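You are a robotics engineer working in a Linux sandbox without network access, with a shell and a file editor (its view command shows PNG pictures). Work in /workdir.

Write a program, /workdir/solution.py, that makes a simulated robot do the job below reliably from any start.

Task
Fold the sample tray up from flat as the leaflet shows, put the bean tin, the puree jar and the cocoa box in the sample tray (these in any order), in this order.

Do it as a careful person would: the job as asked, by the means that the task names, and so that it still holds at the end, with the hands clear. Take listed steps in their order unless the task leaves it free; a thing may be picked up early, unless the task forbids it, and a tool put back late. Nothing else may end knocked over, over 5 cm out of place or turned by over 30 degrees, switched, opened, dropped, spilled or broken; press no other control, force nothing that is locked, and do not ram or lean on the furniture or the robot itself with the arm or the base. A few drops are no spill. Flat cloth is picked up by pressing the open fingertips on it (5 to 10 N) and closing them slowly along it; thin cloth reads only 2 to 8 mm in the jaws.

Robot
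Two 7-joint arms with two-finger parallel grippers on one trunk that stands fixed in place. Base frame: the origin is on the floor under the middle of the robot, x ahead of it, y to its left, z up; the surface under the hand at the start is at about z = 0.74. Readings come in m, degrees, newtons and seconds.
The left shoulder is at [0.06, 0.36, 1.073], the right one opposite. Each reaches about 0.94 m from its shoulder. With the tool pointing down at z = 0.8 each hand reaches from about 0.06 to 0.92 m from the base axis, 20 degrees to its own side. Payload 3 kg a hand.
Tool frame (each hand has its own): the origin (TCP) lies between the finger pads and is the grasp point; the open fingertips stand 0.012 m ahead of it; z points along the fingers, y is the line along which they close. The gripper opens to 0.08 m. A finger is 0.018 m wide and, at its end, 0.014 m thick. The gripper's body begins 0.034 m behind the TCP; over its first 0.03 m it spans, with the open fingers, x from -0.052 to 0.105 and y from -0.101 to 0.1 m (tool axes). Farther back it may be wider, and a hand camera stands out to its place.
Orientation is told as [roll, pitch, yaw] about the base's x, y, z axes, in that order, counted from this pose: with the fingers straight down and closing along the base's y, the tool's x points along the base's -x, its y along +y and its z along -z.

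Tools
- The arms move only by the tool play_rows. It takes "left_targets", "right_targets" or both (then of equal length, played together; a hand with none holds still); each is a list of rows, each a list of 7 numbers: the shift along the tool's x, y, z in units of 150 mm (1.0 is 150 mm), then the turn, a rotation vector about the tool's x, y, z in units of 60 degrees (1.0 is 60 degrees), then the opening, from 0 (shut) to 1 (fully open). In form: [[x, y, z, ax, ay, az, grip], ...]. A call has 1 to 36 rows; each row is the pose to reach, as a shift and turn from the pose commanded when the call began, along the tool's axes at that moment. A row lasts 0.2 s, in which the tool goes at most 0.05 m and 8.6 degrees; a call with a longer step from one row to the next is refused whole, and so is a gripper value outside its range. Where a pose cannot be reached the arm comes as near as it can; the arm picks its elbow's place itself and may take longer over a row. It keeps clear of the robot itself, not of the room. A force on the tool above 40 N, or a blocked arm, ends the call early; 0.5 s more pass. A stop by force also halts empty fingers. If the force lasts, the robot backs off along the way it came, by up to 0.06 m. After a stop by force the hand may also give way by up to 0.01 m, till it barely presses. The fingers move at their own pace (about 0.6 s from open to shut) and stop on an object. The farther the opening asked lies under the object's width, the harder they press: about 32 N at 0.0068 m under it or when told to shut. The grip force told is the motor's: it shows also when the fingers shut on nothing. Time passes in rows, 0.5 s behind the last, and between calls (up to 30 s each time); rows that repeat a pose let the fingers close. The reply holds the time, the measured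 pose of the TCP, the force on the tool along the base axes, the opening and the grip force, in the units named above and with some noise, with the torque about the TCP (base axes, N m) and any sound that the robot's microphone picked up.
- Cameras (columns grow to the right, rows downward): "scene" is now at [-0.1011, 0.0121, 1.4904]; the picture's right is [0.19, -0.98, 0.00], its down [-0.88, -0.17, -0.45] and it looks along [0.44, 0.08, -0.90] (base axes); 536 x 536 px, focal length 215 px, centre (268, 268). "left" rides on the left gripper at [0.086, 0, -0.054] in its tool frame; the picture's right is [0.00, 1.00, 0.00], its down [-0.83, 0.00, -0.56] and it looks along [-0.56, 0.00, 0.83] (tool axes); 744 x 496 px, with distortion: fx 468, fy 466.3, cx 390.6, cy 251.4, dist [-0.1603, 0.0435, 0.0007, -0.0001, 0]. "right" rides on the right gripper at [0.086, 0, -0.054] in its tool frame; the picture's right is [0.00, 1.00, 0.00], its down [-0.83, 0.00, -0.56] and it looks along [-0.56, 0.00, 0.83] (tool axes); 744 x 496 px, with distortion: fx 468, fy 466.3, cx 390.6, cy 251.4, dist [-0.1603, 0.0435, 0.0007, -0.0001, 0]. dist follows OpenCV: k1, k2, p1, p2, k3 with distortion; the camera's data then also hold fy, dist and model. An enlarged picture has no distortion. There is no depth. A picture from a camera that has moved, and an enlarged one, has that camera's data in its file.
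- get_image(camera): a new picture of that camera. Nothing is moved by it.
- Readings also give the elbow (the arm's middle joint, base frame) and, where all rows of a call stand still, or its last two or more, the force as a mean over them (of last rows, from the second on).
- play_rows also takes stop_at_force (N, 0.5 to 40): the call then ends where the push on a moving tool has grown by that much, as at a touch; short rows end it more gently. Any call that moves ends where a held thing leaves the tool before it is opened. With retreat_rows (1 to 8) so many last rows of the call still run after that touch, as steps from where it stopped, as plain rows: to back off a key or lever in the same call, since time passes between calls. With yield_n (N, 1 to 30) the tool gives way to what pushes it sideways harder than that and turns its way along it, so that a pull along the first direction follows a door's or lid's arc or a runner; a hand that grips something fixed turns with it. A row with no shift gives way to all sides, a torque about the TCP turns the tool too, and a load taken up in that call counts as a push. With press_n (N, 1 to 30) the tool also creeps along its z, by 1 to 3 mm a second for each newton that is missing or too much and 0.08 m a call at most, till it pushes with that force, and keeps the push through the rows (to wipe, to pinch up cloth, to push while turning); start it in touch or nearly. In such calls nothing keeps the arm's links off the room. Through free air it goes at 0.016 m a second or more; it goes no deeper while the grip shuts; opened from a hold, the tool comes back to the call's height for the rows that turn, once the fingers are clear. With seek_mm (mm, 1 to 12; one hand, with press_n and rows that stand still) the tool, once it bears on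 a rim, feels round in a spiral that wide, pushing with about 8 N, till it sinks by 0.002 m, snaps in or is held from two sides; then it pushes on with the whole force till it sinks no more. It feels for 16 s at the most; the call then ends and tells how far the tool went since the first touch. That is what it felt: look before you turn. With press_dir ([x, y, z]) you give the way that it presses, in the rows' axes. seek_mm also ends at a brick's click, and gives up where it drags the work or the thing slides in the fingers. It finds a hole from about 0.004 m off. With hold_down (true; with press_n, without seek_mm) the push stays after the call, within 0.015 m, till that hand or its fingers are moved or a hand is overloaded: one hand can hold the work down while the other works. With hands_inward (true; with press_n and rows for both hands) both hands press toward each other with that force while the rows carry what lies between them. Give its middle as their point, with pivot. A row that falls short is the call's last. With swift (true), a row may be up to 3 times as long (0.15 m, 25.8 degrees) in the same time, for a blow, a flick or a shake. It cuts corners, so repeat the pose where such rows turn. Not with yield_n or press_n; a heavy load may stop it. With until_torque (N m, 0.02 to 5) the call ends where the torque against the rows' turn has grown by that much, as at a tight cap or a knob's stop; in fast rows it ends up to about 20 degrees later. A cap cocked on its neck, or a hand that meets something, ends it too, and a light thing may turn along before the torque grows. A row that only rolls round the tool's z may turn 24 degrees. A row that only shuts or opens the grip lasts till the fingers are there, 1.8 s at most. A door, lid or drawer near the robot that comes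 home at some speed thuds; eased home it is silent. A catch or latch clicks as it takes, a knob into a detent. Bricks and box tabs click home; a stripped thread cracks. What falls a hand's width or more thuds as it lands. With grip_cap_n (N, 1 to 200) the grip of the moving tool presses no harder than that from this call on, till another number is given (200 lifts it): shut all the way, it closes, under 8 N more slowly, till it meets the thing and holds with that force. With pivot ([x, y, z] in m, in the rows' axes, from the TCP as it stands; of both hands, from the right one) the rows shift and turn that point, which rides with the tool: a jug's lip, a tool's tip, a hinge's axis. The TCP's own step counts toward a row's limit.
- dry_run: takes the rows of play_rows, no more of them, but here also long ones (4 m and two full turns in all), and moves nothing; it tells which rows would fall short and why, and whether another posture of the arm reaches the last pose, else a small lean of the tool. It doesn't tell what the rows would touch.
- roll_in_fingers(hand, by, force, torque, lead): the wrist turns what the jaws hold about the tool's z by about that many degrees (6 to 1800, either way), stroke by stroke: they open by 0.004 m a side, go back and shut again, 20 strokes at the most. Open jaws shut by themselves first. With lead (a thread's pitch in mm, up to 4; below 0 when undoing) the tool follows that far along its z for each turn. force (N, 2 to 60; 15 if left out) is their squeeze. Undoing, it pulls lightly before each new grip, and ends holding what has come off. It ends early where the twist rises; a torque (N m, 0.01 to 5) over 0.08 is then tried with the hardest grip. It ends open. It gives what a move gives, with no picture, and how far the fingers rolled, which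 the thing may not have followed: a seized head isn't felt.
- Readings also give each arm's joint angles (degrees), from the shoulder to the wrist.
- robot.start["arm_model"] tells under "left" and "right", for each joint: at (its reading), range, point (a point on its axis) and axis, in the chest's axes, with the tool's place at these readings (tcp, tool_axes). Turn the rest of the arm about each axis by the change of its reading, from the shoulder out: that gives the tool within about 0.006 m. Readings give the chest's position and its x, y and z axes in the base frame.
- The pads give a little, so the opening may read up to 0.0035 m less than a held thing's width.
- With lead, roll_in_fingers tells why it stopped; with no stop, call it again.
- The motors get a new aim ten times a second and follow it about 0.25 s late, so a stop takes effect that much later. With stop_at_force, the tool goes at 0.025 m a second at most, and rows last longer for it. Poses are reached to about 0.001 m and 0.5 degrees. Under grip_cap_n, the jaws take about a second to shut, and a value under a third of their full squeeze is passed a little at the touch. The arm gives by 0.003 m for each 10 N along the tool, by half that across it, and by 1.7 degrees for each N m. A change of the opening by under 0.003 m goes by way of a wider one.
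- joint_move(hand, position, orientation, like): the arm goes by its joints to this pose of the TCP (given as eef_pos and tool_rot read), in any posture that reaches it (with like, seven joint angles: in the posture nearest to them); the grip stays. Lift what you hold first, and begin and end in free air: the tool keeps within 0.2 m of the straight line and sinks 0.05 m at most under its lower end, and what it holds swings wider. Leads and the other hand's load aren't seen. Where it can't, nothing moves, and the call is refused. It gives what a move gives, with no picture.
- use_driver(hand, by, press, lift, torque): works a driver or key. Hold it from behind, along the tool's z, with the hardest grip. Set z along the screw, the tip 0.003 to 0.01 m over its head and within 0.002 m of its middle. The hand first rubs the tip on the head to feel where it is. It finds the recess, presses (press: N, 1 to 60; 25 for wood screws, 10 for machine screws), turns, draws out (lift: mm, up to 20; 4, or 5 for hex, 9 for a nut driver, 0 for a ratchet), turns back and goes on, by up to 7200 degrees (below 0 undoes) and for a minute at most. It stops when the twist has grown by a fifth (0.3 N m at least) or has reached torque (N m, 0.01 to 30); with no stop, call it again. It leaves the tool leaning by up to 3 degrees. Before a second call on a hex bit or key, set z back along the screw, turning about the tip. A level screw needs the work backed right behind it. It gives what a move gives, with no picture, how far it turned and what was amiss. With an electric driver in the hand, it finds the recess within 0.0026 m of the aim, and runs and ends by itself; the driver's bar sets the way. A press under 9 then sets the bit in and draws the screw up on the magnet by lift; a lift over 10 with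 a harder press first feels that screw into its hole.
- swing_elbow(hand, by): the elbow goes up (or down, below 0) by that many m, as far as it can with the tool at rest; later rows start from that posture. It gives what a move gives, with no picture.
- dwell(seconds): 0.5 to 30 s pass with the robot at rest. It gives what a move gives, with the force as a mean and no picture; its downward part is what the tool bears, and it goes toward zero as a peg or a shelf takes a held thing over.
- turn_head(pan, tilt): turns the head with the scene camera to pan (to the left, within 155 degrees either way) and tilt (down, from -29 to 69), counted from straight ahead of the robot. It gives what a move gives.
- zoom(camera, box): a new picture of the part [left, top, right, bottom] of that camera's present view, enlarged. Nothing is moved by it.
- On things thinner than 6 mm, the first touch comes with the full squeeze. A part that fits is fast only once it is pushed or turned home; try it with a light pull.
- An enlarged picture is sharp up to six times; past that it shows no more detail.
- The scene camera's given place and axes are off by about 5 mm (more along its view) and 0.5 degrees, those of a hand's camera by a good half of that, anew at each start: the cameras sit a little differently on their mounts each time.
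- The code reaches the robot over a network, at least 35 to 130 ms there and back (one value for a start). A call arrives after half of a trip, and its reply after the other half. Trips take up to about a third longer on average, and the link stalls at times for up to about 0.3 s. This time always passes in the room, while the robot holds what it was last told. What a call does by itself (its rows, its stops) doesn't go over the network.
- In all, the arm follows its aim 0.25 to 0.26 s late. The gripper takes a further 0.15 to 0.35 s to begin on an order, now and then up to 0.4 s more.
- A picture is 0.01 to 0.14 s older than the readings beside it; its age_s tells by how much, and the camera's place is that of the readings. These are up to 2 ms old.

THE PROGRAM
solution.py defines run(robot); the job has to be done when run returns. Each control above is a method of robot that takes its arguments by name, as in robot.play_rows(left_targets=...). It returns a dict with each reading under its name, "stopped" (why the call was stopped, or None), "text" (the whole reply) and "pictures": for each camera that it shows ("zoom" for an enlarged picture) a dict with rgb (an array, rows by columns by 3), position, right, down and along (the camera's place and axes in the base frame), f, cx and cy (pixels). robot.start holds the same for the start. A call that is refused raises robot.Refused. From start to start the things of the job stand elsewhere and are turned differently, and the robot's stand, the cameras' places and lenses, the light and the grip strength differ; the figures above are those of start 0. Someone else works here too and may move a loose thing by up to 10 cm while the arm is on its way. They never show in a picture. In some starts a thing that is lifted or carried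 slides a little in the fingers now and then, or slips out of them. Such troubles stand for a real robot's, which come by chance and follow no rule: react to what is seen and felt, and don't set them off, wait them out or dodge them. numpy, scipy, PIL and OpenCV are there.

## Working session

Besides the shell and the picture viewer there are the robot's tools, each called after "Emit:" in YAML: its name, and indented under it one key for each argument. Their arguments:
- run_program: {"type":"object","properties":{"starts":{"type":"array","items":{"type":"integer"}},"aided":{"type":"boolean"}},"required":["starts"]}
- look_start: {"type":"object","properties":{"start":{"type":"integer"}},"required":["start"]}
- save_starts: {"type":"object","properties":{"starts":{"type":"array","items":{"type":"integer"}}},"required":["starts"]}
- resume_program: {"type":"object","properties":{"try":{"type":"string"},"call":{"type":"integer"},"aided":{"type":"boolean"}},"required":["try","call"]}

Start 0 reads:
t: 0.0
left_eef_pos: [0.5233, 0.1521, 1.0758]
left_tool_rot: [0.0, 0.0, 0.0]
left_force: [0.0, -0.5, 0.0]
left_ft_torque: [-0.01, 0.01, 0.03]
left_finger_gap: 0.0798
left_grip_force: 0.1
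left_joint angles: [19.0, -6.9, 5.1, 125.9, 0.7, 61.0, 23.6]
left_elbow: [0.0983, 0.3415, 1.3931]
right_eef_pos: [0.6188, -0.2426, 1.0041]
right_tool_rot: [0.0, 0.0, 0.0]
right_force: [0.2, -1.0, 0.0]
right_ft_torque: [0.02, -0.01, -0.01]
right_finger_gap: 0.0801
right_grip_force: 0.0
right_joint angles: [7.3, 8.1, 4.7, 118.6, -0.8, 53.3, 12.4]
right_elbow: [0.1809, -0.3383, 1.3735]
chest position: [-0.0001, 0.0001, 1.0728]
chest axes: [[1.0, -0.0002, 0.0], [0.0002, 1.0, 0.0], [0.0, 0.0, 1.0]]
head pan, tilt: [10.8, 63.5]
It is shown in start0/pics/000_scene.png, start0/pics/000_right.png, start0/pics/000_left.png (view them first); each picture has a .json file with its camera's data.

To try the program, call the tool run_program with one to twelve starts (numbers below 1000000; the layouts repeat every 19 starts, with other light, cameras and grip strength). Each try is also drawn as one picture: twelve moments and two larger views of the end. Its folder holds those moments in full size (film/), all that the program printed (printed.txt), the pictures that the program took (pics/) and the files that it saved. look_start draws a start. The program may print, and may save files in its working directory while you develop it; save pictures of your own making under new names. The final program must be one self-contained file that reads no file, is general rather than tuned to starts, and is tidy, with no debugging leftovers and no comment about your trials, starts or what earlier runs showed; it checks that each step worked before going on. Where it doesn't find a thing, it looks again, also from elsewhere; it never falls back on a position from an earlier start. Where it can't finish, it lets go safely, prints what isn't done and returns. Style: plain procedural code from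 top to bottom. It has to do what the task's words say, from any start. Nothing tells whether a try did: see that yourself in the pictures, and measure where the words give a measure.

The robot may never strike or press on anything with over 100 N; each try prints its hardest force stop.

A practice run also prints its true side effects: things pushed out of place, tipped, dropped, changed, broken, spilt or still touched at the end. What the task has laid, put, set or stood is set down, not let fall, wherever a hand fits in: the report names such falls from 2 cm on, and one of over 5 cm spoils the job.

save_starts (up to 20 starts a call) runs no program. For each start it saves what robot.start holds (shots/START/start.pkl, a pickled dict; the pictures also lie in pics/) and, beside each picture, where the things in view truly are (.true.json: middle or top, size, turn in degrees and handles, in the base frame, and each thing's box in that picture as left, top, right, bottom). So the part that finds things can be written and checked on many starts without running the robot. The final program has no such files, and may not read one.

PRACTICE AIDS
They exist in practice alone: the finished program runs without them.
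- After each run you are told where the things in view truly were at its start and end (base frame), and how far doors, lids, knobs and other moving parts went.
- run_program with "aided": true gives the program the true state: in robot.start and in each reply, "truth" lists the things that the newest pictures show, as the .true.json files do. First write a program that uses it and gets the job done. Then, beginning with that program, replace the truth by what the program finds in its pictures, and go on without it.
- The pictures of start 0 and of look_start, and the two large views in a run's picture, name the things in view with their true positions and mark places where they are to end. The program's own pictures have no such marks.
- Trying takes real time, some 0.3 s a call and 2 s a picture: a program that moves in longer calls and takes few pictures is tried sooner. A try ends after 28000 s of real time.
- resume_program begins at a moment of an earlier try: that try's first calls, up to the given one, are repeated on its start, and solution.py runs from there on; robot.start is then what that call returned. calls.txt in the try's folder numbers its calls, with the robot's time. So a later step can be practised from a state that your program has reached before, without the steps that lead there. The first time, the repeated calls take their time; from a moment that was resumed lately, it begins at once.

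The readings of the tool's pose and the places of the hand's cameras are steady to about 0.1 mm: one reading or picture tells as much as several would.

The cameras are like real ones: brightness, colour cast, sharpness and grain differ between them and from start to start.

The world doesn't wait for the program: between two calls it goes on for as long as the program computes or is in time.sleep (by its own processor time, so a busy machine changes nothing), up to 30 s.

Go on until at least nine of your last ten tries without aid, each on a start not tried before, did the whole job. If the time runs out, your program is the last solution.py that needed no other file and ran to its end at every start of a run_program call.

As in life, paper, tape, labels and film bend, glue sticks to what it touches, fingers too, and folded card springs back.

```bash
cd /workdir; ls -laR . | head -50; cat start0/pics/*.json; nproc; free -g; python3 -c "import cv2, scipy, numpy; print(cv2.__version__, scipy.__version__, numpy.__version__)"; pip list 2>/dev/null
```

```text
.:
total 16
drwxr-xr-x  4 agent agent 4096 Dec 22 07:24 .
drwxr-xr-x 22 root  root  4096 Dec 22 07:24 ..
drwxr-xr-x  2 agent agent 4096 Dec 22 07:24 pics
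drwxr-xr-x  3 agent agent 4096 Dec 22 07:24 start0

./pics:
total 8
drwxr-xr-x 2 agent agent 4096 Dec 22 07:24 .
drwxr-xr-x 4 agent agent 4096 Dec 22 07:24 ..

./start0:
total 12
drwxr-xr-x 3 agent agent 4096 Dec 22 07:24 .
drwxr-xr-x 4 agent agent 4096 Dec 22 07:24 ..
drwxr-xr-x 2 agent agent 4096 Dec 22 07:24 pics

./start0/pics:
total 1208
drwxr-xr-x 2 agent agent   4096 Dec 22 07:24 .
drwxr-xr-x 3 agent agent   4096 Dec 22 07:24 ..
-rw-r--r-- 1 agent agent    274 Jan  1  1970 000_left.json
-rw-r--r-- 1 agent agent 429241 Jan  1  1970 000_left.png
-rw-r--r-- 1 agent agent    275 Jan  1  1970 000_right.json
-rw-r--r-- 1 agent agent 383729 Jan  1  1970 000_right.png
-rw-r--r-- 1 agent agent    199 Jan  1  1970 000_scene.json
-rw-r--r-- 1 agent agent 398860 Jan  1  1970 000_scene.png
{"position": [0.4367, 0.1515, 1.1308], "right": [-0.0003, 1.0, 0.0002], "down": [0.8275, 0.0001, 0.5615], "along": [0.5615, 0.0004, -0.8275], "f": 468.0, "cx": 390.6, "cy": 251.4, "fy": 466.3, "dist": [-0.1603, 0.0435, 0.0007, -0.0001, 0], "model": "radial", "age_s": 0.025}{"position": [0.5322, -0.2424, 1.0585], "right": [-0.0007, 1.0, 0.0002], "down": [0.8274, 0.0005, 0.5617], "along": [0.5617, 0.0006, -0.8274], "f": 468.0, "cx": 390.6, "cy": 251.4, "fy": 466.3, "dist": [-0.1603, 0.0435, 0.0007, -0.0001, 0], "model": "radial", "age_s": 0.035}{"position": [-0.1011, 0.0121, 1.4904], "right": [0.1874, -0.9823, 0.0], "down": [-0.8793, -0.1678, -0.4458], "along": [0.4379, 0.0836, -0.8951], "f": 214.8, "cx": 268.0, "cy": 268.0, "age_s": 0.043}2
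               total        used        free      shared  buff/cache   available
Mem:               3           0           3           0           0           3
Swap:              0           0           0
4.12.0 1.16.1 2.3.5
```

View /workdir/start0/pics/000_scene.png

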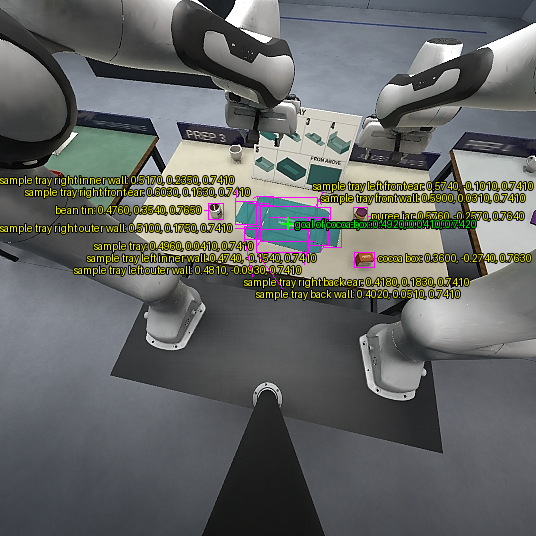

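View /workdir/start0/pics/000_left.png

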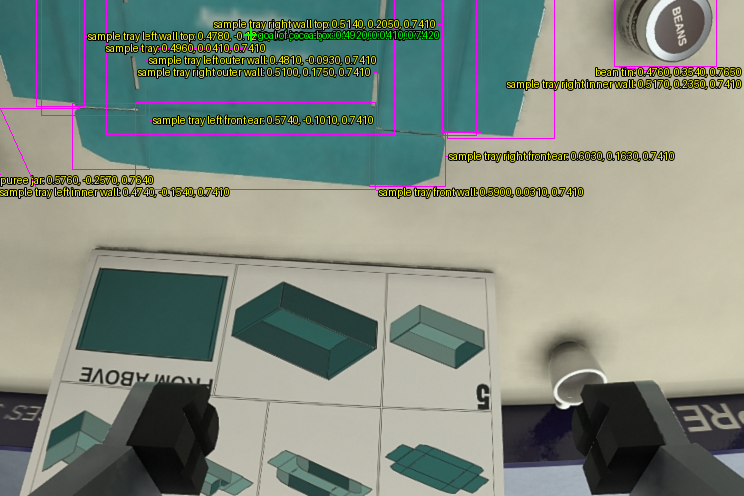

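View /workdir/start0/pics/000_right.png

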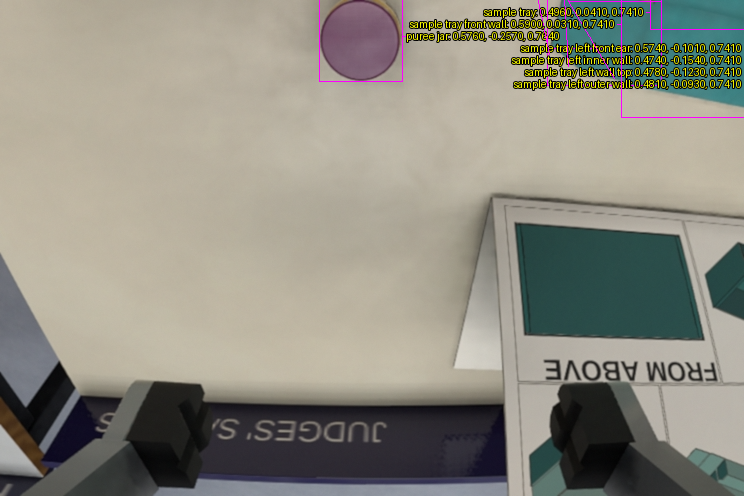

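Emit:
save_starts:
  starts: [0,1,2,3,4,5,6,7,8,9,10,11,12,13,14,15,16,17,18]

```text
shots/0: start.pkl, pics/000_scene.true.json, pics/000_right.true.json, pics/000_left.true.json
shots/1: start.pkl, pics/000_scene.true.json, pics/000_right.true.json, pics/000_left.true.json
shots/2: start.pkl, pics/000_scene.true.json, pics/000_right.true.json, pics/000_left.true.json
shots/3: start.pkl, pics/000_scene.true.json, pics/000_right.true.json, pics/000_left.true.json
shots/4: start.pkl, pics/000_scene.true.json, pics/000_right.true.json, pics/000_left.true.json
shots/5: start.pkl, pics/000_scene.true.json, pics/000_right.true.json, pics/000_left.true.json
shots/6: start.pkl, pics/000_scene.true.json, pics/000_right.true.json, pics/000_left.true.json
shots/7: start.pkl, pics/000_scene.true.json, pics/000_right.true.json, pics/000_left.true.json
shots/8: start.pkl, pics/000_scene.true.json, pics/000_right.true.json, pics/000_left.true.json
shots/9: start.pkl, pics/000_scene.true.json, pics/000_right.true.json, pics/000_left.true.json
shots/10: start.pkl, pics/000_scene.true.json, pics/000_right.true.json, pics/000_left.true.json
shots/11: start.pkl, pics/000_scene.true.json, pics/000_right.true.json, pics/000_left.true.json
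shots/12: start.pkl, pics/000_scene.true.json, pics/000_right.true.json, pics/000_left.true.json
shots/13: start.pkl, pics/000_scene.true.json, pics/000_right.true.json, pics/000_left.true.json
shots/14: start.pkl, pics/000_scene.true.json, pics/000_right.true.json, pics/000_left.true.json
shots/15: start.pkl, pics/000_scene.true.json, pics/000_right.true.json, pics/000_left.true.json
shots/16: start.pkl, pics/000_scene.true.json, pics/000_right.true.json, pics/000_left.true.json
shots/17: start.pkl, pics/000_scene.true.json, pics/000_right.true.json, pics/000_left.true.json
shots/18: start.pkl, pics/000_scene.true.json, pics/000_right.true.json, pics/000_left.true.json
```

```bash
cd /workdir; ls -R shots/0; cat shots/0/pics/000_scene.true.json; python3 -c "
import pickle
s=pickle.load(open('shots/0/start.pkl','rb'))
for k,v in s.items():
    if k!='pictures': print(k, ':', v)
for k,v in s['pictures'].items(): print(k, {a:(b if a!='rgb' else b.shape) for a,b in v.items()})
"
```

```text
shots/0:
pics
start.pkl

shots/0/pics:
000_left.json
000_left.png
000_left.true.json
000_right.json
000_right.png
000_right.true.json
000_scene.json
000_scene.png
000_scene.true.json
{"time_s": 0.0, "things": [{"name": "sample tray", "centre": [0.496, 0.041, 0.741], "size": [0.211, 0.132, 0.002], "yaw": 84.0, "tilt": 0, "foot_top_z": [0.74, 0.742], "box": [260, 206, 315, 241]}, {"name": "bean tin", "centre": [0.476, 0.354, 0.765], "size": [0.051, 0.051, 0.05], "yaw": 27.0, "tilt": 0, "foot_top_z": [0.74, 0.79], "box": [208, 203, 223, 219]}, {"name": "sample tray inside", "top": [0.492, 0.041, 0.742], "size": [0.172, 0.106], "yaw": 84.0}, {"name": "puree jar", "centre": [0.576, -0.257, 0.764], "size": [0.046, 0.046, 0.049], "yaw": 158.0, "tilt": 0, "foot_top_z": [0.74, 0.789], "box": [353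, 207, 367, 223]}, {"name": "cocoa box", "centre": [0.36, -0.274, 0.763], "size": [0.052, 0.036, 0.046], "yaw": -75.0, "tilt": 0, "foot_top_z": [0.74, 0.786], "box": [354, 252, 374, 267]}, {"name": "sample tray left front ear", "centre": [0.574, -0.101, 0.741], "handles": [[0.567, -0.125, 0.741]], "moves": "turns", "axis": [-0.99, 0.11, 0.0], "pivot": [0.579, -0.072, 0.741], "now": 0.0, "shut_open": [90.0, 0.0], "box": [315, 207, 330, 219]}, {"name": "sample tray left inner wall", "centre": [0.474, -0.154, 0.741], "handles": [[0.472, -0.174, 0.741]], "moves": "turns", "axis": [-0.99, 0.11, 0.0], "pivot": [0.477, -0.126, 0.741], "now": 0.0, "shut_open": [90.0, 0.0], "box": [323, 221, 341, 247]}, {"name": "sample tray left wall top", "centre": [0.478, -0.123, 0.741], "moves": "turns", "axis": [-0.99, 0.11, 0.0], "pivot": [0.478, -0.121, 0.741], "now": 0.0, "shut_open": [90.0, 0.0]}, {"name": "sample tray left outer wall", "centre": [0.481, -0.093, 0.741], "moves": "turns", "axis": [-0.99, 0.11, 0.0], "pivot": [0.484, -0.064, 0.741], "now": 0.0, "shut_open": [90.0, 0.0], "box": [308, 217, 328, 245]}, {"name": "sample tray right outer wall", "centre": [0.51, 0.175, 0.741], "moves": "turns", "axis": [0.99, -0.11, 0.0], "pivot": [0.507, 0.146, 0.741], "now": 0.0, "shut_open": [90.0, 0.0], "box": [247, 203, 269, 229]}, {"name": "sample tray right wall top", "centre": [0.514, 0.205, 0.741], "moves": "turns", "axis": [0.99, -0.11, 0.0], "pivot": [0.513, 0.203, 0.741], "now": 0.0, "shut_open": [90.0, 0.0]}, {"name": "sample tray right front ear", "centre": [0.603, 0.163, 0.741], "handles": [[0.601, 0.188, 0.741]], "moves": "turns", "axis": [0.99, -0.11, 0.0], "pivot": [0.601, 0.133, 0.741], "now": 0.0, "shut_open": [90.0, 0.0], "box": [257, 196, 273, 205]}, {"name": "sample tray right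 inner wall", "centre": [0.517, 0.235, 0.741], "handles": [[0.519, 0.256, 0.741]], "moves": "turns", "axis": [0.99, -0.11, 0.0], "pivot": [0.514, 0.207, 0.741], "now": 0.0, "shut_open": [90.0, 0.0], "box": [235, 201, 256, 224]}, {"name": "sample tray right back ear", "centre": [0.418, 0.183, 0.741], "handles": [[0.424, 0.207, 0.741]], "moves": "turns", "axis": [0.99, -0.11, 0.0], "pivot": [0.412, 0.154, 0.741], "now": 0.0, "shut_open": [90.0, 0.0], "box": [244, 226, 260, 239]}, {"name": "sample tray front wall", "centre": [0.59, 0.031, 0.741], "moves": "turns", "axis": [-0.11, -0.99, 0.0], "pivot": [0.561, 0.034, 0.741], "now": 0.0, "shut_open": [90.0, 0.0], "box": [269, 197, 317, 217]}, {"name": "sample tray back wall", "centre": [0.402, 0.051, 0.741], "moves": "turns", "axis": [0.11, 0.99, 0.0], "pivot": [0.43, 0.048, 0.741], "now": 0.0, "shut_open": [90.0, 0.0], "box": [256, 229, 308, 252]}]}stopped : None
text : t: 0.0
left_eef_pos: [0.5233, 0.1521, 1.0758]
left_tool_rot: [0.0, 0.0, 0.0]
left_force: [0.0, -0.5, 0.0]
left_ft_torque: [-0.01, 0.01, 0.03]
left_finger_gap: 0.0798
left_grip_force: 0.1
left_joint angles: [19.0, -6.9, 5.1, 125.9, 0.7, 61.0, 23.6]
left_elbow: [0.0983, 0.3415, 1.3931]
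right_eef_pos: [0.6188, -0.2426, 1.0041]
right_tool_rot: [0.0, 0.0, 0.0]
right_force: [0.2, -1.0, 0.0]
right_ft_torque: [0.02, -0.01, -0.01]
right_finger_gap: 0.0801
right_grip_force: 0.0
right_joint angles: [7.3, 8.1, 4.7, 118.6, -0.8, 53.3, 12.4]
right_elbow: [0.1809, -0.3383, 1.3735]
chest position: [-0.0001, 0.0001, 1.0728]
chest axes: [[1.0, -0.0002, 0.0], [0.0002, 1.0, 0.0], [0.0, 0.0, 1.0]]
head pan, tilt: [10.8, 63.5]
t : 0.0
left_eef_pos : [0.5233, 0.1521, 1.0758]
left_tool_rot : [0.0, 0.0, 0.0]
left_force : [0.0, -0.5, 0.0]
left_ft_torque : [-0.01, 0.01, 0.03]
left_finger_gap : 0.0798
left_grip_force : 0.1
left_joint angles : [19.0, -6.9, 5.1, 125.9, 0.7, 61.0, 23.6]
left_elbow : [0.0983, 0.3415, 1.3931]
right_eef_pos : [0.6188, -0.2426, 1.0041]
right_tool_rot : [0.0, 0.0, 0.0]
right_force : [0.2, -1.0, 0.0]
right_ft_torque : [0.02, -0.01, -0.01]
right_finger_gap : 0.0801
right_grip_force : 0.0
right_joint angles : [7.3, 8.1, 4.7, 118.6, -0.8, 53.3, 12.4]
right_elbow : [0.1809, -0.3383, 1.3735]
chest position : [-0.0001, 0.0001, 1.0728]
chest axes : [[1.0, -0.0002, 0.0], [0.0002, 1.0, 0.0], [0.0, 0.0, 1.0]]
head pan, tilt : [10.8, 63.5]
arm_model : {'left': {'at': [18.96, -6.95, 5.06, 125.89, 0.69, 61.03, 23.63], 'range': [[-164.0, 164.0], [-99.0, 99.0], [-164.0, 164.0], [6.0, 174.0], [-164.0, 164.0], [-33.0, 179.0], [-209.0, 119.0]], 'point': [[0.06, 0.36, 0.0], [0.06, 0.36, 0.0], [0.0239, 0.3724, 0.3137], [0.0986, 0.339, 0.3236], [0.4426, 0.1874, 0.2098], [0.4426, 0.1874, 0.2098], [0.5232, 0.1521, 0.1028]], 'axis': [[0.0, 0.0, -1.0], [0.3249, 0.9457, 0.0], [0.1144, -0.0393, -0.9927], [0.4064, 0.9136, 0.0107], [-0.8014, 0.3509, 0.4844], [0.4011, 0.916, 0.0001], [0.0001, -0.0001, 1.0]], 'slides': [False, False, False, False, False, False, False], 'tcp': [0.5232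, 0.1521, 0.0028], 'tool_axes': [[-1.0, 0.0003, 0.0001], [0.0003, 1.0, 0.0001], [-0.0001, 0.0001, -1.0]]}, 'right': {'at': [7.26, 8.08, 4.72, 118.61, -0.82, 53.33, 12.43], 'range': [[-164.0, 164.0], [-99.0, 99.0], [-164.0, 164.0], [6.0, 174.0], [-164.0, 164.0], [-33.0, 179.0], [-209.0, 119.0]], 'point': [[0.06, -0.36, 0.0], [0.06, -0.36, 0.0], [0.1041, -0.3544, 0.3129], [0.184, -0.3374, 0.3013], [0.5331, -0.2617, 0.1381], [0.5331, -0.2617, 0.1381], [0.6191, -0.2427, 0.0312]], 'axis': [[0.0, 0.0, 1.0], [-0.1264, 0.992, 0.0], [0.1395, 0.0178, 0.9901], [-0.2067, 0.9783, 0.0116], [0.7833, 0.1726, -0.5972], [-0.2151, 0.9766, 0.0], [0.0001, 0.0, -1.0]], 'slides': [False, False, False, False, False, False, False], 'tcp': [0.6191, -0.2427, -0.0688], 'tool_axes': [[-1.0, 0.0002, -0.0001], [0.0002, 1.0, 0.0], [0.0001, 0.0, -1.0]]}}
scene {'position': array([-0.1011,  0.0121,  1.4904]), 'right': array([ 0.1874, -0.9823,  0.    ]), 'down': array([-0.8793, -0.1678, -0.4458]), 'along': array([ 0.4379,  0.0836, -0.8951]), 'f': 214.8, 'cx': 268.0, 'cy': 268.0, 'age_s': 0.043, 'rgb': (536, 536, 3)}
right {'position': array([ 0.5322, -0.2424,  1.0585]), 'right': array([-7.e-04,  1.e+00,  2.e-04]), 'down': array([8.274e-01, 5.000e-04, 5.617e-01]), 'along': array([ 5.617e-01,  6.000e-04, -8.274e-01]), 'f': 468.0, 'cx': 390.6, 'cy': 251.4, 'fy': 466.3, 'dist': array([-1.603e-01,  4.350e-02,  7.000e-04, -1.000e-04,  0.000e+00]), 'model': 'radial', 'age_s': 0.035, 'rgb': (496, 744, 3)}
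left {'position': array([0.4367, 0.1515, 1.1308]), 'right': array([-3.e-04,  1.e+00,  2.e-04]), 'down': array([8.275e-01, 1.000e-04, 5.615e-01]), 'along': array([ 5.615e-01,  4.000e-04, -8.275e-01]), 'f': 468.0, 'cx': 390.6, 'cy': 251.4, 'fy': 466.3, 'dist': array([-1.603e-01,  4.350e-02,  7.000e-04, -1.000e-04,  0.000e+00]), 'model': 'radial', 'age_s': 0.025, 'rgb': (496, 744, 3)}
```

```bash
cd /workdir; cat > tab.py <<'E'
import json,pickle,glob
import numpy as np
for s in range(19):
    T={}
    for c in ['scene','left','right']:
        for t in json.load(open(f'shots/{s}/pics/000_{c}.true.json'))['things']: T[t['name']]=t
    st=pickle.load(open(f'shots/{s}/start.pkl','rb'))
    print('==',s, st['left_eef_pos'],st['right_eef_pos'],st['head pan, tilt'],st['chest position'])
    for n,t in T.items():
        if 'size' in t: print('   ',n,t.get('centre',t.get('top')),t['size'],t['yaw'],t.get('foot_top_z'))
    c=np.array(T['sample tray']['centre']);a=np.radians(T['sample tray']['yaw']);R=np.array([[np.cos(a),np.sin(a)],[-np.sin(a),np.cos(a)]])
    if s<4:
      for n,t in T.items():
        if 'pivot' in t: print('       ',n,np.round(R@(np.array(t['centre'])-c)[:2]*1000),np.round(R@(np.array(t['pivot'])-c)[:2]*1000),t['now'],[np.round(R@(np.array(h)-c)[:2]*1000) for h in t.get('handles',[])])
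E
python3 tab.py
python3 -c "
from PIL import Image
import pickle
W=Image.new('RGB',(536*4,536*2))
for k in range(3):
  W=Image.new('RGB',(600*3,400*3))
  for i in range(9):
    s=k*9+i
    if s>18: break
    im=Image.fromarray(pickle.load(open(f'shots/{s}/start.pkl','rb'))['pictures']['scene']['rgb']).crop((118,100,418,300)).resize((600,400),Image.LANCZOS)
    W.paste(im,(600*(i%3),400*(i//3)))
  W.save(f'/tmp/m{k}.png')
"
```

```text
== 0 [0.5233, 0.1521, 1.0758] [0.6188, -0.2426, 1.0041] [10.8, 63.5] [-0.0001, 0.0001, 1.0728]
    sample tray [0.496, 0.041, 0.741] [0.211, 0.132, 0.002] 84.0 [0.74, 0.742]
    bean tin [0.476, 0.354, 0.765] [0.051, 0.051, 0.05] 27.0 [0.74, 0.79]
    sample tray inside [0.492, 0.041, 0.742] [0.172, 0.106] 84.0 None
    puree jar [0.576, -0.257, 0.764] [0.046, 0.046, 0.049] 158.0 [0.74, 0.789]
    cocoa box [0.36, -0.274, 0.763] [0.052, 0.036, 0.046] -75.0 [0.74, 0.786]
        sample tray left front ear [-133.  -92.] [-104.  -94.] 0.0 [array([-158.,  -88.])]
        sample tray left inner wall [-196.    1.] [-168.    1.] 0.0 [array([-216.,    1.])]
        sample tray left wall top [-165.    1.] [-163.    1.] 0.0 []
        sample tray left outer wall [-135.    1.] [-106.    1.] 0.0 []
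        sample tray right outer wall [135.   0.] [106.   0.] 0.0 []
        sample tray right wall top [165.  -1.] [163.   0.] 0.0 []
        sample tray right front ear [133. -94.] [102. -95.] 0.0 [array([157., -89.])]
        sample tray right inner wall [195.  -1.] [167.  -1.] 0.0 [array([216.,  -0.])]
        sample tray right back ear [133.  92.] [104.  95.] 0.0 [array([158.,  89.])]
        sample tray front wall [ -0. -95.] [ -0. -65.] 0.0 []
        sample tray back wall [ 0. 95.] [ 0. 66.] 0.0 []
== 1 [0.6318, 0.1581, 1.0476] [0.5889, -0.2464, 0.9751] [-0.2, 61.0] [-0.0001, 0.0001, 1.073]
    sample tray [0.519, 0.003, 0.741] [0.211, 0.132, 0.002] -58.0 [0.74, 0.742]
    bean tin [0.496, 0.425, 0.765] [0.051, 0.051, 0.05] 161.0 [0.74, 0.79]
    sample tray inside [0.522, 0.005, 0.742] [0.172, 0.106] -58.0 None
    puree jar [0.513, -0.305, 0.764] [0.046, 0.046, 0.049] 155.0 [0.74, 0.789]
    cocoa box [0.407, -0.384, 0.763] [0.052, 0.036, 0.046] -166.0 [0.74, 0.786]
    leaflet [0.795, -0.048, 0.873] [0.42, 0.193, 0.265] -95.0 [0.74, 1.005]
        sample tray right inner wall [196.   0.] [168.   0.] 0.0 [array([216.,   1.])]
        sample tray right wall top [165.   0.] [163.  -0.] 0.0 []
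        sample tray right front ear [133. -93.] [103. -95.] 0.0 [array([158., -89.])]
        sample tray right outer wall [134.  -0.] [106.  -0.] 0.0 []
        sample tray right back ear [133.  92.] [104.  94.] 0.0 [array([158.,  89.])]
        sample tray left back ear [-133.   93.] [-103.   95.] 0.0 [array([-157.,   89.])]
        sample tray back wall [-0. 94.] [-0. 66.] 0.0 []
        sample tray front wall [  1. -95.] [  0. -66.] 0.0 []
        sample tray left outer wall [-134.    0.] [-105.   -0.] 0.0 []
        sample tray left wall top [-165.   -0.] [-163.    0.] 0.0 []
== 2 [0.6296, 0.122, 1.0754] [0.4915, -0.3065, 1.063] [4.8, 57.6] [0.0, 0.0001, 1.0731]
    sample tray [0.616, -0.098, 0.741] [0.211, 0.132, 0.002] -103.0 [0.74, 0.742]
    bean tin [0.512, 0.259, 0.765] [0.051, 0.051, 0.05] -135.0 [0.74, 0.79]
    sample tray inside [0.62, -0.099, 0.742] [0.172, 0.106] -103.0 None
    puree jar [0.523, -0.284, 0.766] [0.046, 0.046, 0.049] -74.0 [0.742, 0.791]
    cocoa box [0.762, -0.35, 0.763] [0.052, 0.036, 0.046] 106.0 [0.74, 0.786]
        sample tray right inner wall [196.   1.] [167.   2.] 0.0 [array([216.,   2.])]
        sample tray right front ear [133. -92.] [104. -94.] 0.0 [array([158., -88.])]
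        sample tray left inner wall [-196.   -1.] [-168.   -1.] -0.0 [array([-216.,   -1.])]
        sample tray right wall top [165.   1.] [163.   2.] 0.0 []
        sample tray left wall top [-165.   -0.] [-163.   -1.] -0.0 []
        sample tray right outer wall [134.   1.] [106.   1.] -0.0 []
        sample tray left outer wall [-134.   -0.] [-106.    0.] 0.0 []
        sample tray left front ear [-132.  -93.] [-103.  -96.] 0.0 [array([-157.,  -90.])]
        sample tray left back ear [-133.   92.] [-104.   95.] 0.0 [array([-158.,   89.])]
        sample tray right back ear [132.  94.] [103.  96.] 0.0 [array([157.,  91.])]
        sample tray front wall [  0. -94.] [ -0. -66.] 0.0 []
== 3 [0.5754, 0.169, 1.0684] [0.5981, -0.3022, 1.004] [10.1, 62.8] [-0.0, -0.0002, 1.0729]
    sample tray [0.467, -0.231, 0.741] [0.211, 0.132, 0.002] -80.0 [0.74, 0.742]
    bean tin [0.348, 0.465, 0.765] [0.051, 0.051, 0.05] 31.0 [0.74, 0.79]
    sample tray inside [0.47, -0.23, 0.742] [0.172, 0.106] -80.0 None
    puree jar [0.303, -0.216, 0.764] [0.046, 0.046, 0.049] -17.0 [0.74, 0.789]
    cocoa box [0.517, 0.074, 0.763] [0.052, 0.036, 0.046] -54.0 [0.74, 0.786]
    leaflet [0.798, 0.002, 0.873] [0.42, 0.193, 0.265] -93.0 [0.74, 1.005]
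        sample tray right back ear [132.  93.] [103.  96.] 0.0 [array([157.,  89.])]
        sample tray back wall [-1. 95.] [-1. 65.] 0.0 []
        sample tray right outer wall [134.   1.] [106.   1.] 0.0 []
        sample tray right wall top [166.   0.] [163.   1.] 0.0 []
        sample tray right inner wall [195.   1.] [168.   1.] 0.0 [array([215.,   1.])]
        sample tray right front ear [133. -92.] [104. -95.] 0.0 [array([158., -89.])]
        sample tray left back ear [-133.   92.] [-104.   94.] 0.0 [array([-158.,   88.])]
        sample tray front wall [  1. -95.] [  1. -66.] 0.0 []
        sample tray left outer wall [-134.   -2.] [-106.   -1.] 0.0 []
        sample tray left wall top [-166.   -1.] [-163.   -2.] 0.0 []
== 4 [0.5423, 0.2228, 1.0321] [0.5952, -0.2117, 0.9827] [2.8, 47.9] [-0.0002, 0.0, 1.0729]
    sample tray [0.573, 0.027, 0.741] [0.211, 0.132, 0.002] 134.0 [0.74, 0.742]
    bean tin [0.477, 0.397, 0.765] [0.051, 0.051, 0.05] -74.0 [0.74, 0.79]
    sample tray inside [0.57, 0.024, 0.742] [0.172, 0.106] 134.0 None
    puree jar [0.669, -0.321, 0.764] [0.046, 0.046, 0.049] 1.0 [0.74, 0.789]
    cocoa box [0.602, -0.24, 0.763] [0.052, 0.036, 0.046] -51.0 [0.74, 0.786]
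== 5 [0.5498, 0.1012, 1.0537] [0.4955, -0.3329, 1.0592] [-7.6, 56.3] [-0.0001, 0.0, 1.073]
    sample tray [0.461, -0.065, 0.741] [0.211, 0.132, 0.002] 125.0 [0.74, 0.742]
    bean tin [0.463, 0.294, 0.765] [0.051, 0.051, 0.05] -154.0 [0.74, 0.79]
    sample tray inside [0.458, -0.067, 0.742] [0.172, 0.106] 125.0 None
    puree jar [0.378, -0.362, 0.764] [0.046, 0.046, 0.049] 64.0 [0.74, 0.789]
    cocoa box [0.49, -0.28, 0.763] [0.052, 0.036, 0.046] -54.0 [0.74, 0.786]
== 6 [0.5126, 0.2315, 1.027] [0.5918, -0.1619, 1.0801] [15.6, 56.4] [-0.0002, -0.0001, 1.073]
    sample tray [0.439, 0.051, 0.741] [0.211, 0.132, 0.002] -125.0 [0.74, 0.742]
    bean tin [0.406, 0.418, 0.765] [0.051, 0.051, 0.05] 130.0 [0.74, 0.79]
    sample tray inside [0.443, 0.049, 0.742] [0.172, 0.106] -125.0 None
    puree jar [0.317, -0.173, 0.764] [0.046, 0.046, 0.049] 150.0 [0.74, 0.789]
    cocoa box [0.573, -0.136, 0.763] [0.052, 0.036, 0.046] 43.0 [0.74, 0.786]
    leaflet [0.802, -0.025, 0.873] [0.42, 0.193, 0.265] -94.0 [0.74, 1.005]
== 7 [0.6128, 0.3036, 1.0753] [0.639, -0.1475, 0.9836] [3.9, 53.6] [0.0, 0.0002, 1.0728]
    sample tray [0.495, 0.129, 0.741] [0.211, 0.132, 0.002] -93.0 [0.74, 0.742]
    bean tin [0.367, 0.384, 0.765] [0.051, 0.051, 0.05] -105.0 [0.74, 0.79]
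    sample tray inside [0.499, 0.129, 0.742] [0.172, 0.106] -93.0 None
    puree jar [0.53, -0.154, 0.764] [0.046, 0.046, 0.049] 101.0 [0.74, 0.789]
    cocoa box [0.377, -0.363, 0.763] [0.052, 0.036, 0.046] 157.0 [0.74, 0.786]
    leaflet [0.739, 0.073, 0.873] [0.42, 0.193, 0.265] -89.0 [0.74, 1.005]
== 8 [0.4074, 0.0522, 1.0504] [0.4158, -0.3745, 0.9833] [-6.9, 52.5] [-0.0, -0.0, 1.073]
    sample tray [0.431, -0.073, 0.741] [0.211, 0.132, 0.002] 55.0 [0.74, 0.742]
    bean tin [0.496, 0.321, 0.765] [0.051, 0.051, 0.05] 160.0 [0.74, 0.79]
    sample tray inside [0.428, -0.071, 0.742] [0.172, 0.106] 55.0 None
    puree jar [0.588, -0.433, 0.764] [0.046, 0.046, 0.049] -2.0 [0.74, 0.789]
    cocoa box [0.441, -0.465, 0.763] [0.052, 0.036, 0.046] -84.0 [0.74, 0.786]
== 9 [0.5715, 0.1592, 1.0131] [0.4751, -0.3472, 0.9764] [2.5, 55.7] [0.0001, 0.0002, 1.073]
    sample tray [0.358, -0.079, 0.741] [0.211, 0.132, 0.002] 87.0 [0.74, 0.742]
    bean tin [0.414, 0.308, 0.765] [0.051, 0.051, 0.05] -17.0 [0.74, 0.79]
    sample tray inside [0.354, -0.078, 0.742] [0.172, 0.106] 87.0 None
    puree jar [0.555, -0.297, 0.764] [0.046, 0.046, 0.049] -79.0 [0.74, 0.789]
    cocoa box [0.579, -0.381, 0.763] [0.052, 0.036, 0.046] 123.0 [0.74, 0.786]
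    leaflet [0.753, -0.086, 0.873] [0.42, 0.193, 0.265] -92.0 [0.74, 1.005]
== 10 [0.6251, 0.2708, 1.0318] [0.6164, -0.1864, 0.9893] [2.2, 44.6] [-0.0001, -0.0001, 1.0731]
    sample tray [0.526, 0.138, 0.741] [0.211, 0.132, 0.002] -111.0 [0.74, 0.742]
    bean tin [0.362, 0.355, 0.765] [0.051, 0.051, 0.05] 42.0 [0.74, 0.79]
    sample tray inside [0.53, 0.136, 0.742] [0.172, 0.106] -111.0 None
    puree jar [0.489, -0.357, 0.764] [0.046, 0.046, 0.049] 104.0 [0.74, 0.789]
    cocoa box [0.527, -0.197, 0.763] [0.052, 0.036, 0.046] 127.0 [0.74, 0.786]
    leaflet [0.803, 0.082, 0.873] [0.42, 0.193, 0.265] -85.0 [0.74, 1.005]
== 11 [0.4798, 0.0713, 1.0288] [0.481, -0.3751, 1.0169] [-5.8, 51.1] [-0.0001, 0.0001, 1.073]
    sample tray [0.428, -0.052, 0.741] [0.211, 0.132, 0.002] -68.0 [0.74, 0.742]
    bean tin [0.382, 0.252, 0.765] [0.051, 0.051, 0.05] 163.0 [0.74, 0.79]
    sample tray inside [0.432, -0.051, 0.742] [0.172, 0.106] -68.0 None
    puree jar [0.579, -0.343, 0.764] [0.046, 0.046, 0.049] -89.0 [0.74, 0.789]
    cocoa box [0.406, -0.348, 0.763] [0.052, 0.036, 0.046] -90.0 [0.74, 0.786]
== 12 [0.4587, 0.2771, 0.9911] [0.4793, -0.0749, 1.0506] [15.1, 57.8] [-0.0002, -0.0001, 1.073]
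    sample tray [0.377, 0.101, 0.741] [0.211, 0.132, 0.002] -115.0 [0.74, 0.742]
    bean tin [0.361, 0.552, 0.765] [0.051, 0.051, 0.05] -158.0 [0.74, 0.79]
    sample tray inside [0.381, 0.099, 0.742] [0.172, 0.106] -115.0 None
    puree jar [0.581, -0.111, 0.764] [0.046, 0.046, 0.049] 69.0 [0.74, 0.789]
    cocoa box [0.552, -0.237, 0.763] [0.052, 0.036, 0.046] 139.0 [0.74, 0.786]
== 13 [0.6219, 0.2926, 1.0593] [0.5047, -0.2323, 1.0446] [1.1, 36.5] [-0.0001, -0.0002, 1.073]
    sample tray [0.695, 0.114, 0.741] [0.211, 0.132, 0.002] -122.0 [0.74, 0.742]
    bean tin [0.614, 0.408, 0.765] [0.051, 0.051, 0.05] 163.0 [0.74, 0.79]
    sample tray inside [0.699, 0.112, 0.742] [0.172, 0.106] -122.0 None
    puree jar [0.714, -0.269, 0.764] [0.046, 0.046, 0.049] 4.0 [0.74, 0.789]
    cocoa box [0.623, -0.42, 0.763] [0.052, 0.036, 0.046] 169.0 [0.74, 0.786]
== 14 [0.6182, 0.1395, 1.0369] [0.4693, -0.306, 1.0595] [1.8, 52.5] [0.0001, -0.0001, 1.073]
    sample tray [0.44, -0.136, 0.741] [0.211, 0.132, 0.002] -118.0 [0.74, 0.742]
    bean tin [0.483, 0.3, 0.765] [0.051, 0.051, 0.05] -62.0 [0.74, 0.79]
    sample tray inside [0.444, -0.137, 0.742] [0.172, 0.106] -118.0 None
    puree jar [0.641, -0.202, 0.764] [0.046, 0.046, 0.049] -48.0 [0.74, 0.789]
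    cocoa box [0.633, -0.317, 0.763] [0.052, 0.036, 0.046] -119.0 [0.74, 0.786]
    leaflet [0.808, -0.04, 0.873] [0.42, 0.193, 0.265] -84.0 [0.74, 1.005]
== 15 [0.6087, 0.1872, 1.0115] [0.4838, -0.3231, 1.0161] [3.9, 46.4] [0.0, 0.0, 1.0731]
    sample tray [0.69, -0.022, 0.741] [0.211, 0.132, 0.002] -87.0 [0.74, 0.742]
    bean tin [0.536, 0.259, 0.765] [0.051, 0.051, 0.05] 103.0 [0.74, 0.79]
    sample tray inside [0.694, -0.022, 0.742] [0.172, 0.106] -87.0 None
    puree jar [0.6, -0.26, 0.764] [0.046, 0.046, 0.049] -75.0 [0.74, 0.789]
    cocoa box [0.755, -0.298, 0.763] [0.052, 0.036, 0.046] -19.0 [0.74, 0.786]
== 16 [0.4866, 0.1637, 0.9825] [0.6148, -0.3042, 1.0264] [2.9, 52.7] [-0.0003, 0.0001, 1.0729]
    sample tray [0.379, 0.025, 0.741] [0.211, 0.132, 0.002] -118.0 [0.74, 0.742]
    bean tin [0.603, 0.456, 0.765] [0.051, 0.051, 0.05] -162.0 [0.74, 0.79]
    sample tray inside [0.382, 0.023, 0.742] [0.172, 0.106] -118.0 None
    puree jar [0.376, -0.235, 0.764] [0.046, 0.046, 0.049] -19.0 [0.74, 0.789]
    cocoa box [0.467, -0.286, 0.763] [0.052, 0.036, 0.046] 123.0 [0.74, 0.786]
    leaflet [0.706, 0.098, 0.873] [0.42, 0.193, 0.265] -102.0 [0.74, 1.005]
== 17 [0.5469, 0.117, 1.0181] [0.5687, -0.4006, 1.0005] [0.8, 54.9] [0.0001, -0.0001, 1.0729]
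    sample tray [0.371, -0.018, 0.741] [0.211, 0.132, 0.002] -73.0 [0.74, 0.742]
    bean tin [0.483, 0.367, 0.765] [0.051, 0.051, 0.05] -99.0 [0.74, 0.79]
    sample tray inside [0.374, -0.017, 0.742] [0.172, 0.106] -73.0 None
    puree jar [0.37, -0.446, 0.764] [0.046, 0.046, 0.049] -91.0 [0.74, 0.789]
    cocoa box [0.625, -0.191, 0.763] [0.052, 0.036, 0.046] -2.0 [0.74, 0.786]
    leaflet [0.797, -0.031, 0.873] [0.42, 0.193, 0.265] -92.0 [0.74, 1.005]
== 18 [0.5865, 0.3527, 1.066] [0.6707, -0.1919, 0.9998] [9.6, 54.9] [0.0002, 0.0002, 1.073]
    sample tray [0.468, 0.157, 0.741] [0.211, 0.132, 0.002] -108.0 [0.74, 0.742]
    bean tin [0.628, 0.451, 0.765] [0.051, 0.051, 0.05] 137.0 [0.74, 0.79]
    sample tray inside [0.472, 0.156, 0.742] [0.172, 0.106] -108.0 None
    puree jar [0.543, -0.155, 0.764] [0.046, 0.046, 0.049] -148.0 [0.74, 0.789]
    cocoa box [0.58, -0.276, 0.763] [0.052, 0.036, 0.046] 145.0 [0.74, 0.786]
    leaflet [0.873, -0.017, 0.873] [0.42, 0.193, 0.265] -86.0 [0.74, 1.005]
```

View /tmp/m0.png

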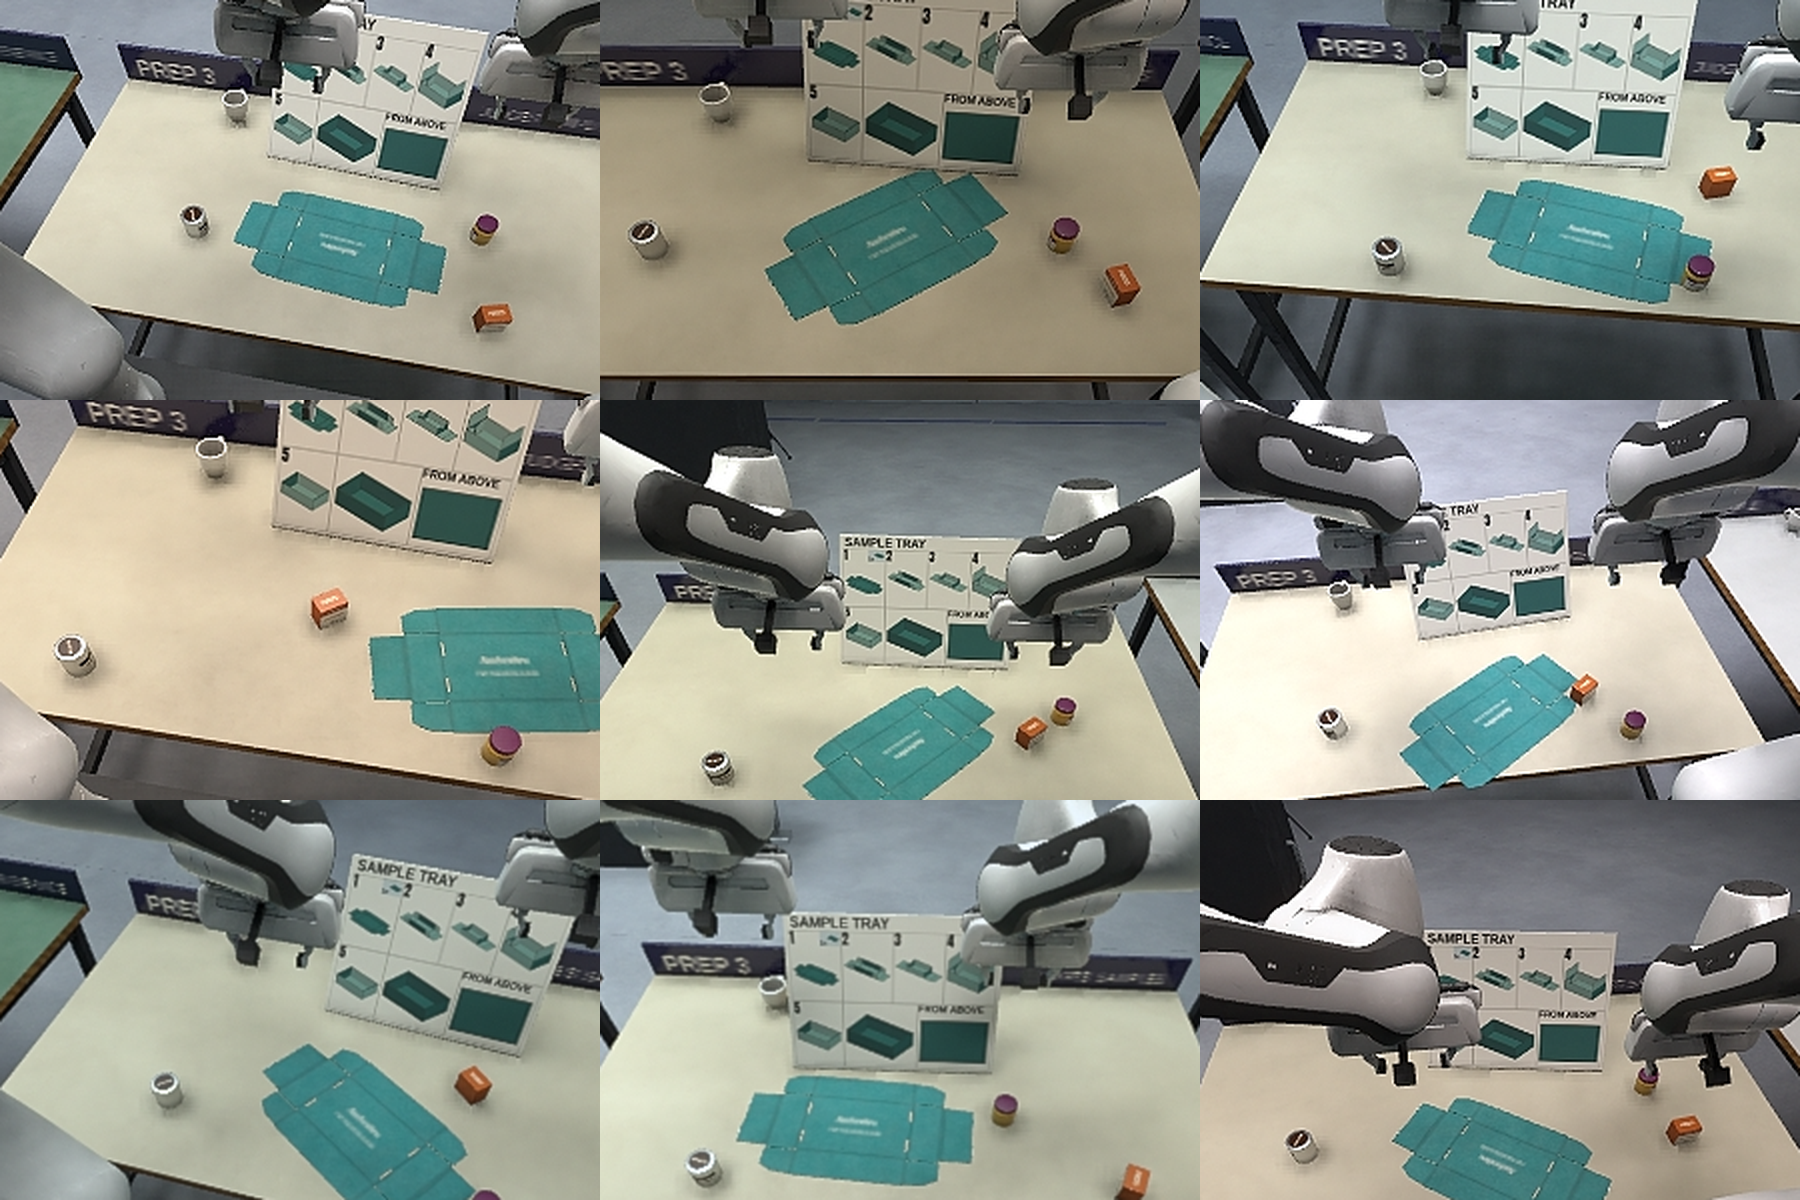

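View /tmp/m1.png

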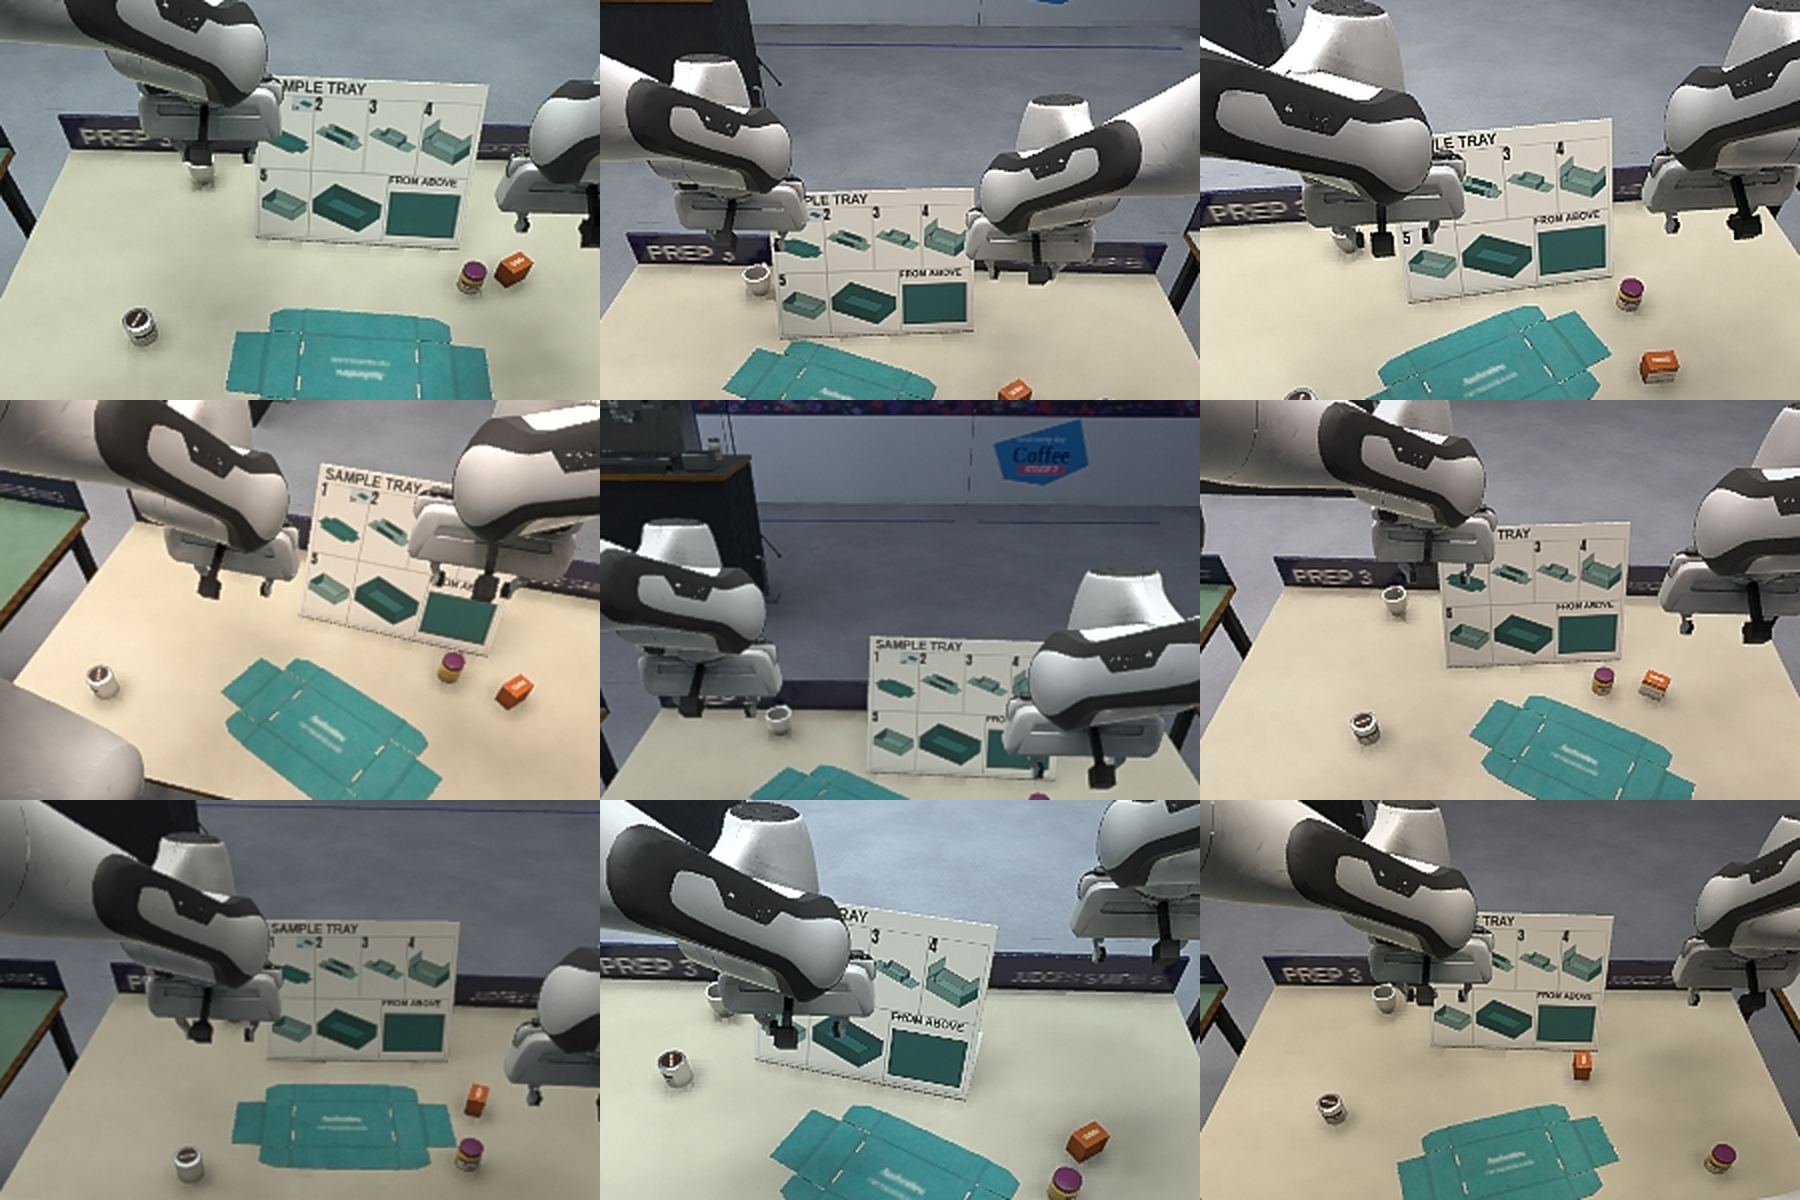

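```bash
cd /workdir; cat > solution.py <<'E'
import numpy as np
from PIL import Image
def run(robot):
    print([a for a in dir(robot) if not a.startswith('_')])
    r=robot.play_rows(left_targets=[[0,0.3*i,0,0,0,0,1] for i in range(1,8)],right_targets=[[0,-0.25*i,0,0,0,0,1] for i in range(1,8)])
    print(r['text']); print(r['pictures'].keys())
    r=robot.turn_head(pan=0,tilt=45)
    print(r['text']); print(r['pictures'].keys())
    p=r['pictures']['scene']
    def pr(X):
        d=np.array(X)-p['position']
        return p['cx']+p['f']*d@p['right']/(d@p['along']),p['cy']+p['f']*d@p['down']/(d@p['along'])
    u,v=pr([0.795,-0.048,0.873])
    for b in ([u-65,v-50,u+65,v+50],[u-65,v-50,u,v+10],[u-5,v-50,u+65,v+10],[u-65,v-5,u+10,v+50]):
        z=robot.zoom(camera='scene',box=[int(x) for x in b])
        print(z['text'],z['pictures']['zoom']['rgb'].shape)
    u,v=pr([0.519,0,0.74])
    z=robot.zoom(camera='scene',box=[int(x) for x in [u-65,v-50,u+65,v+50]])
E
```

```text
(no output)
```

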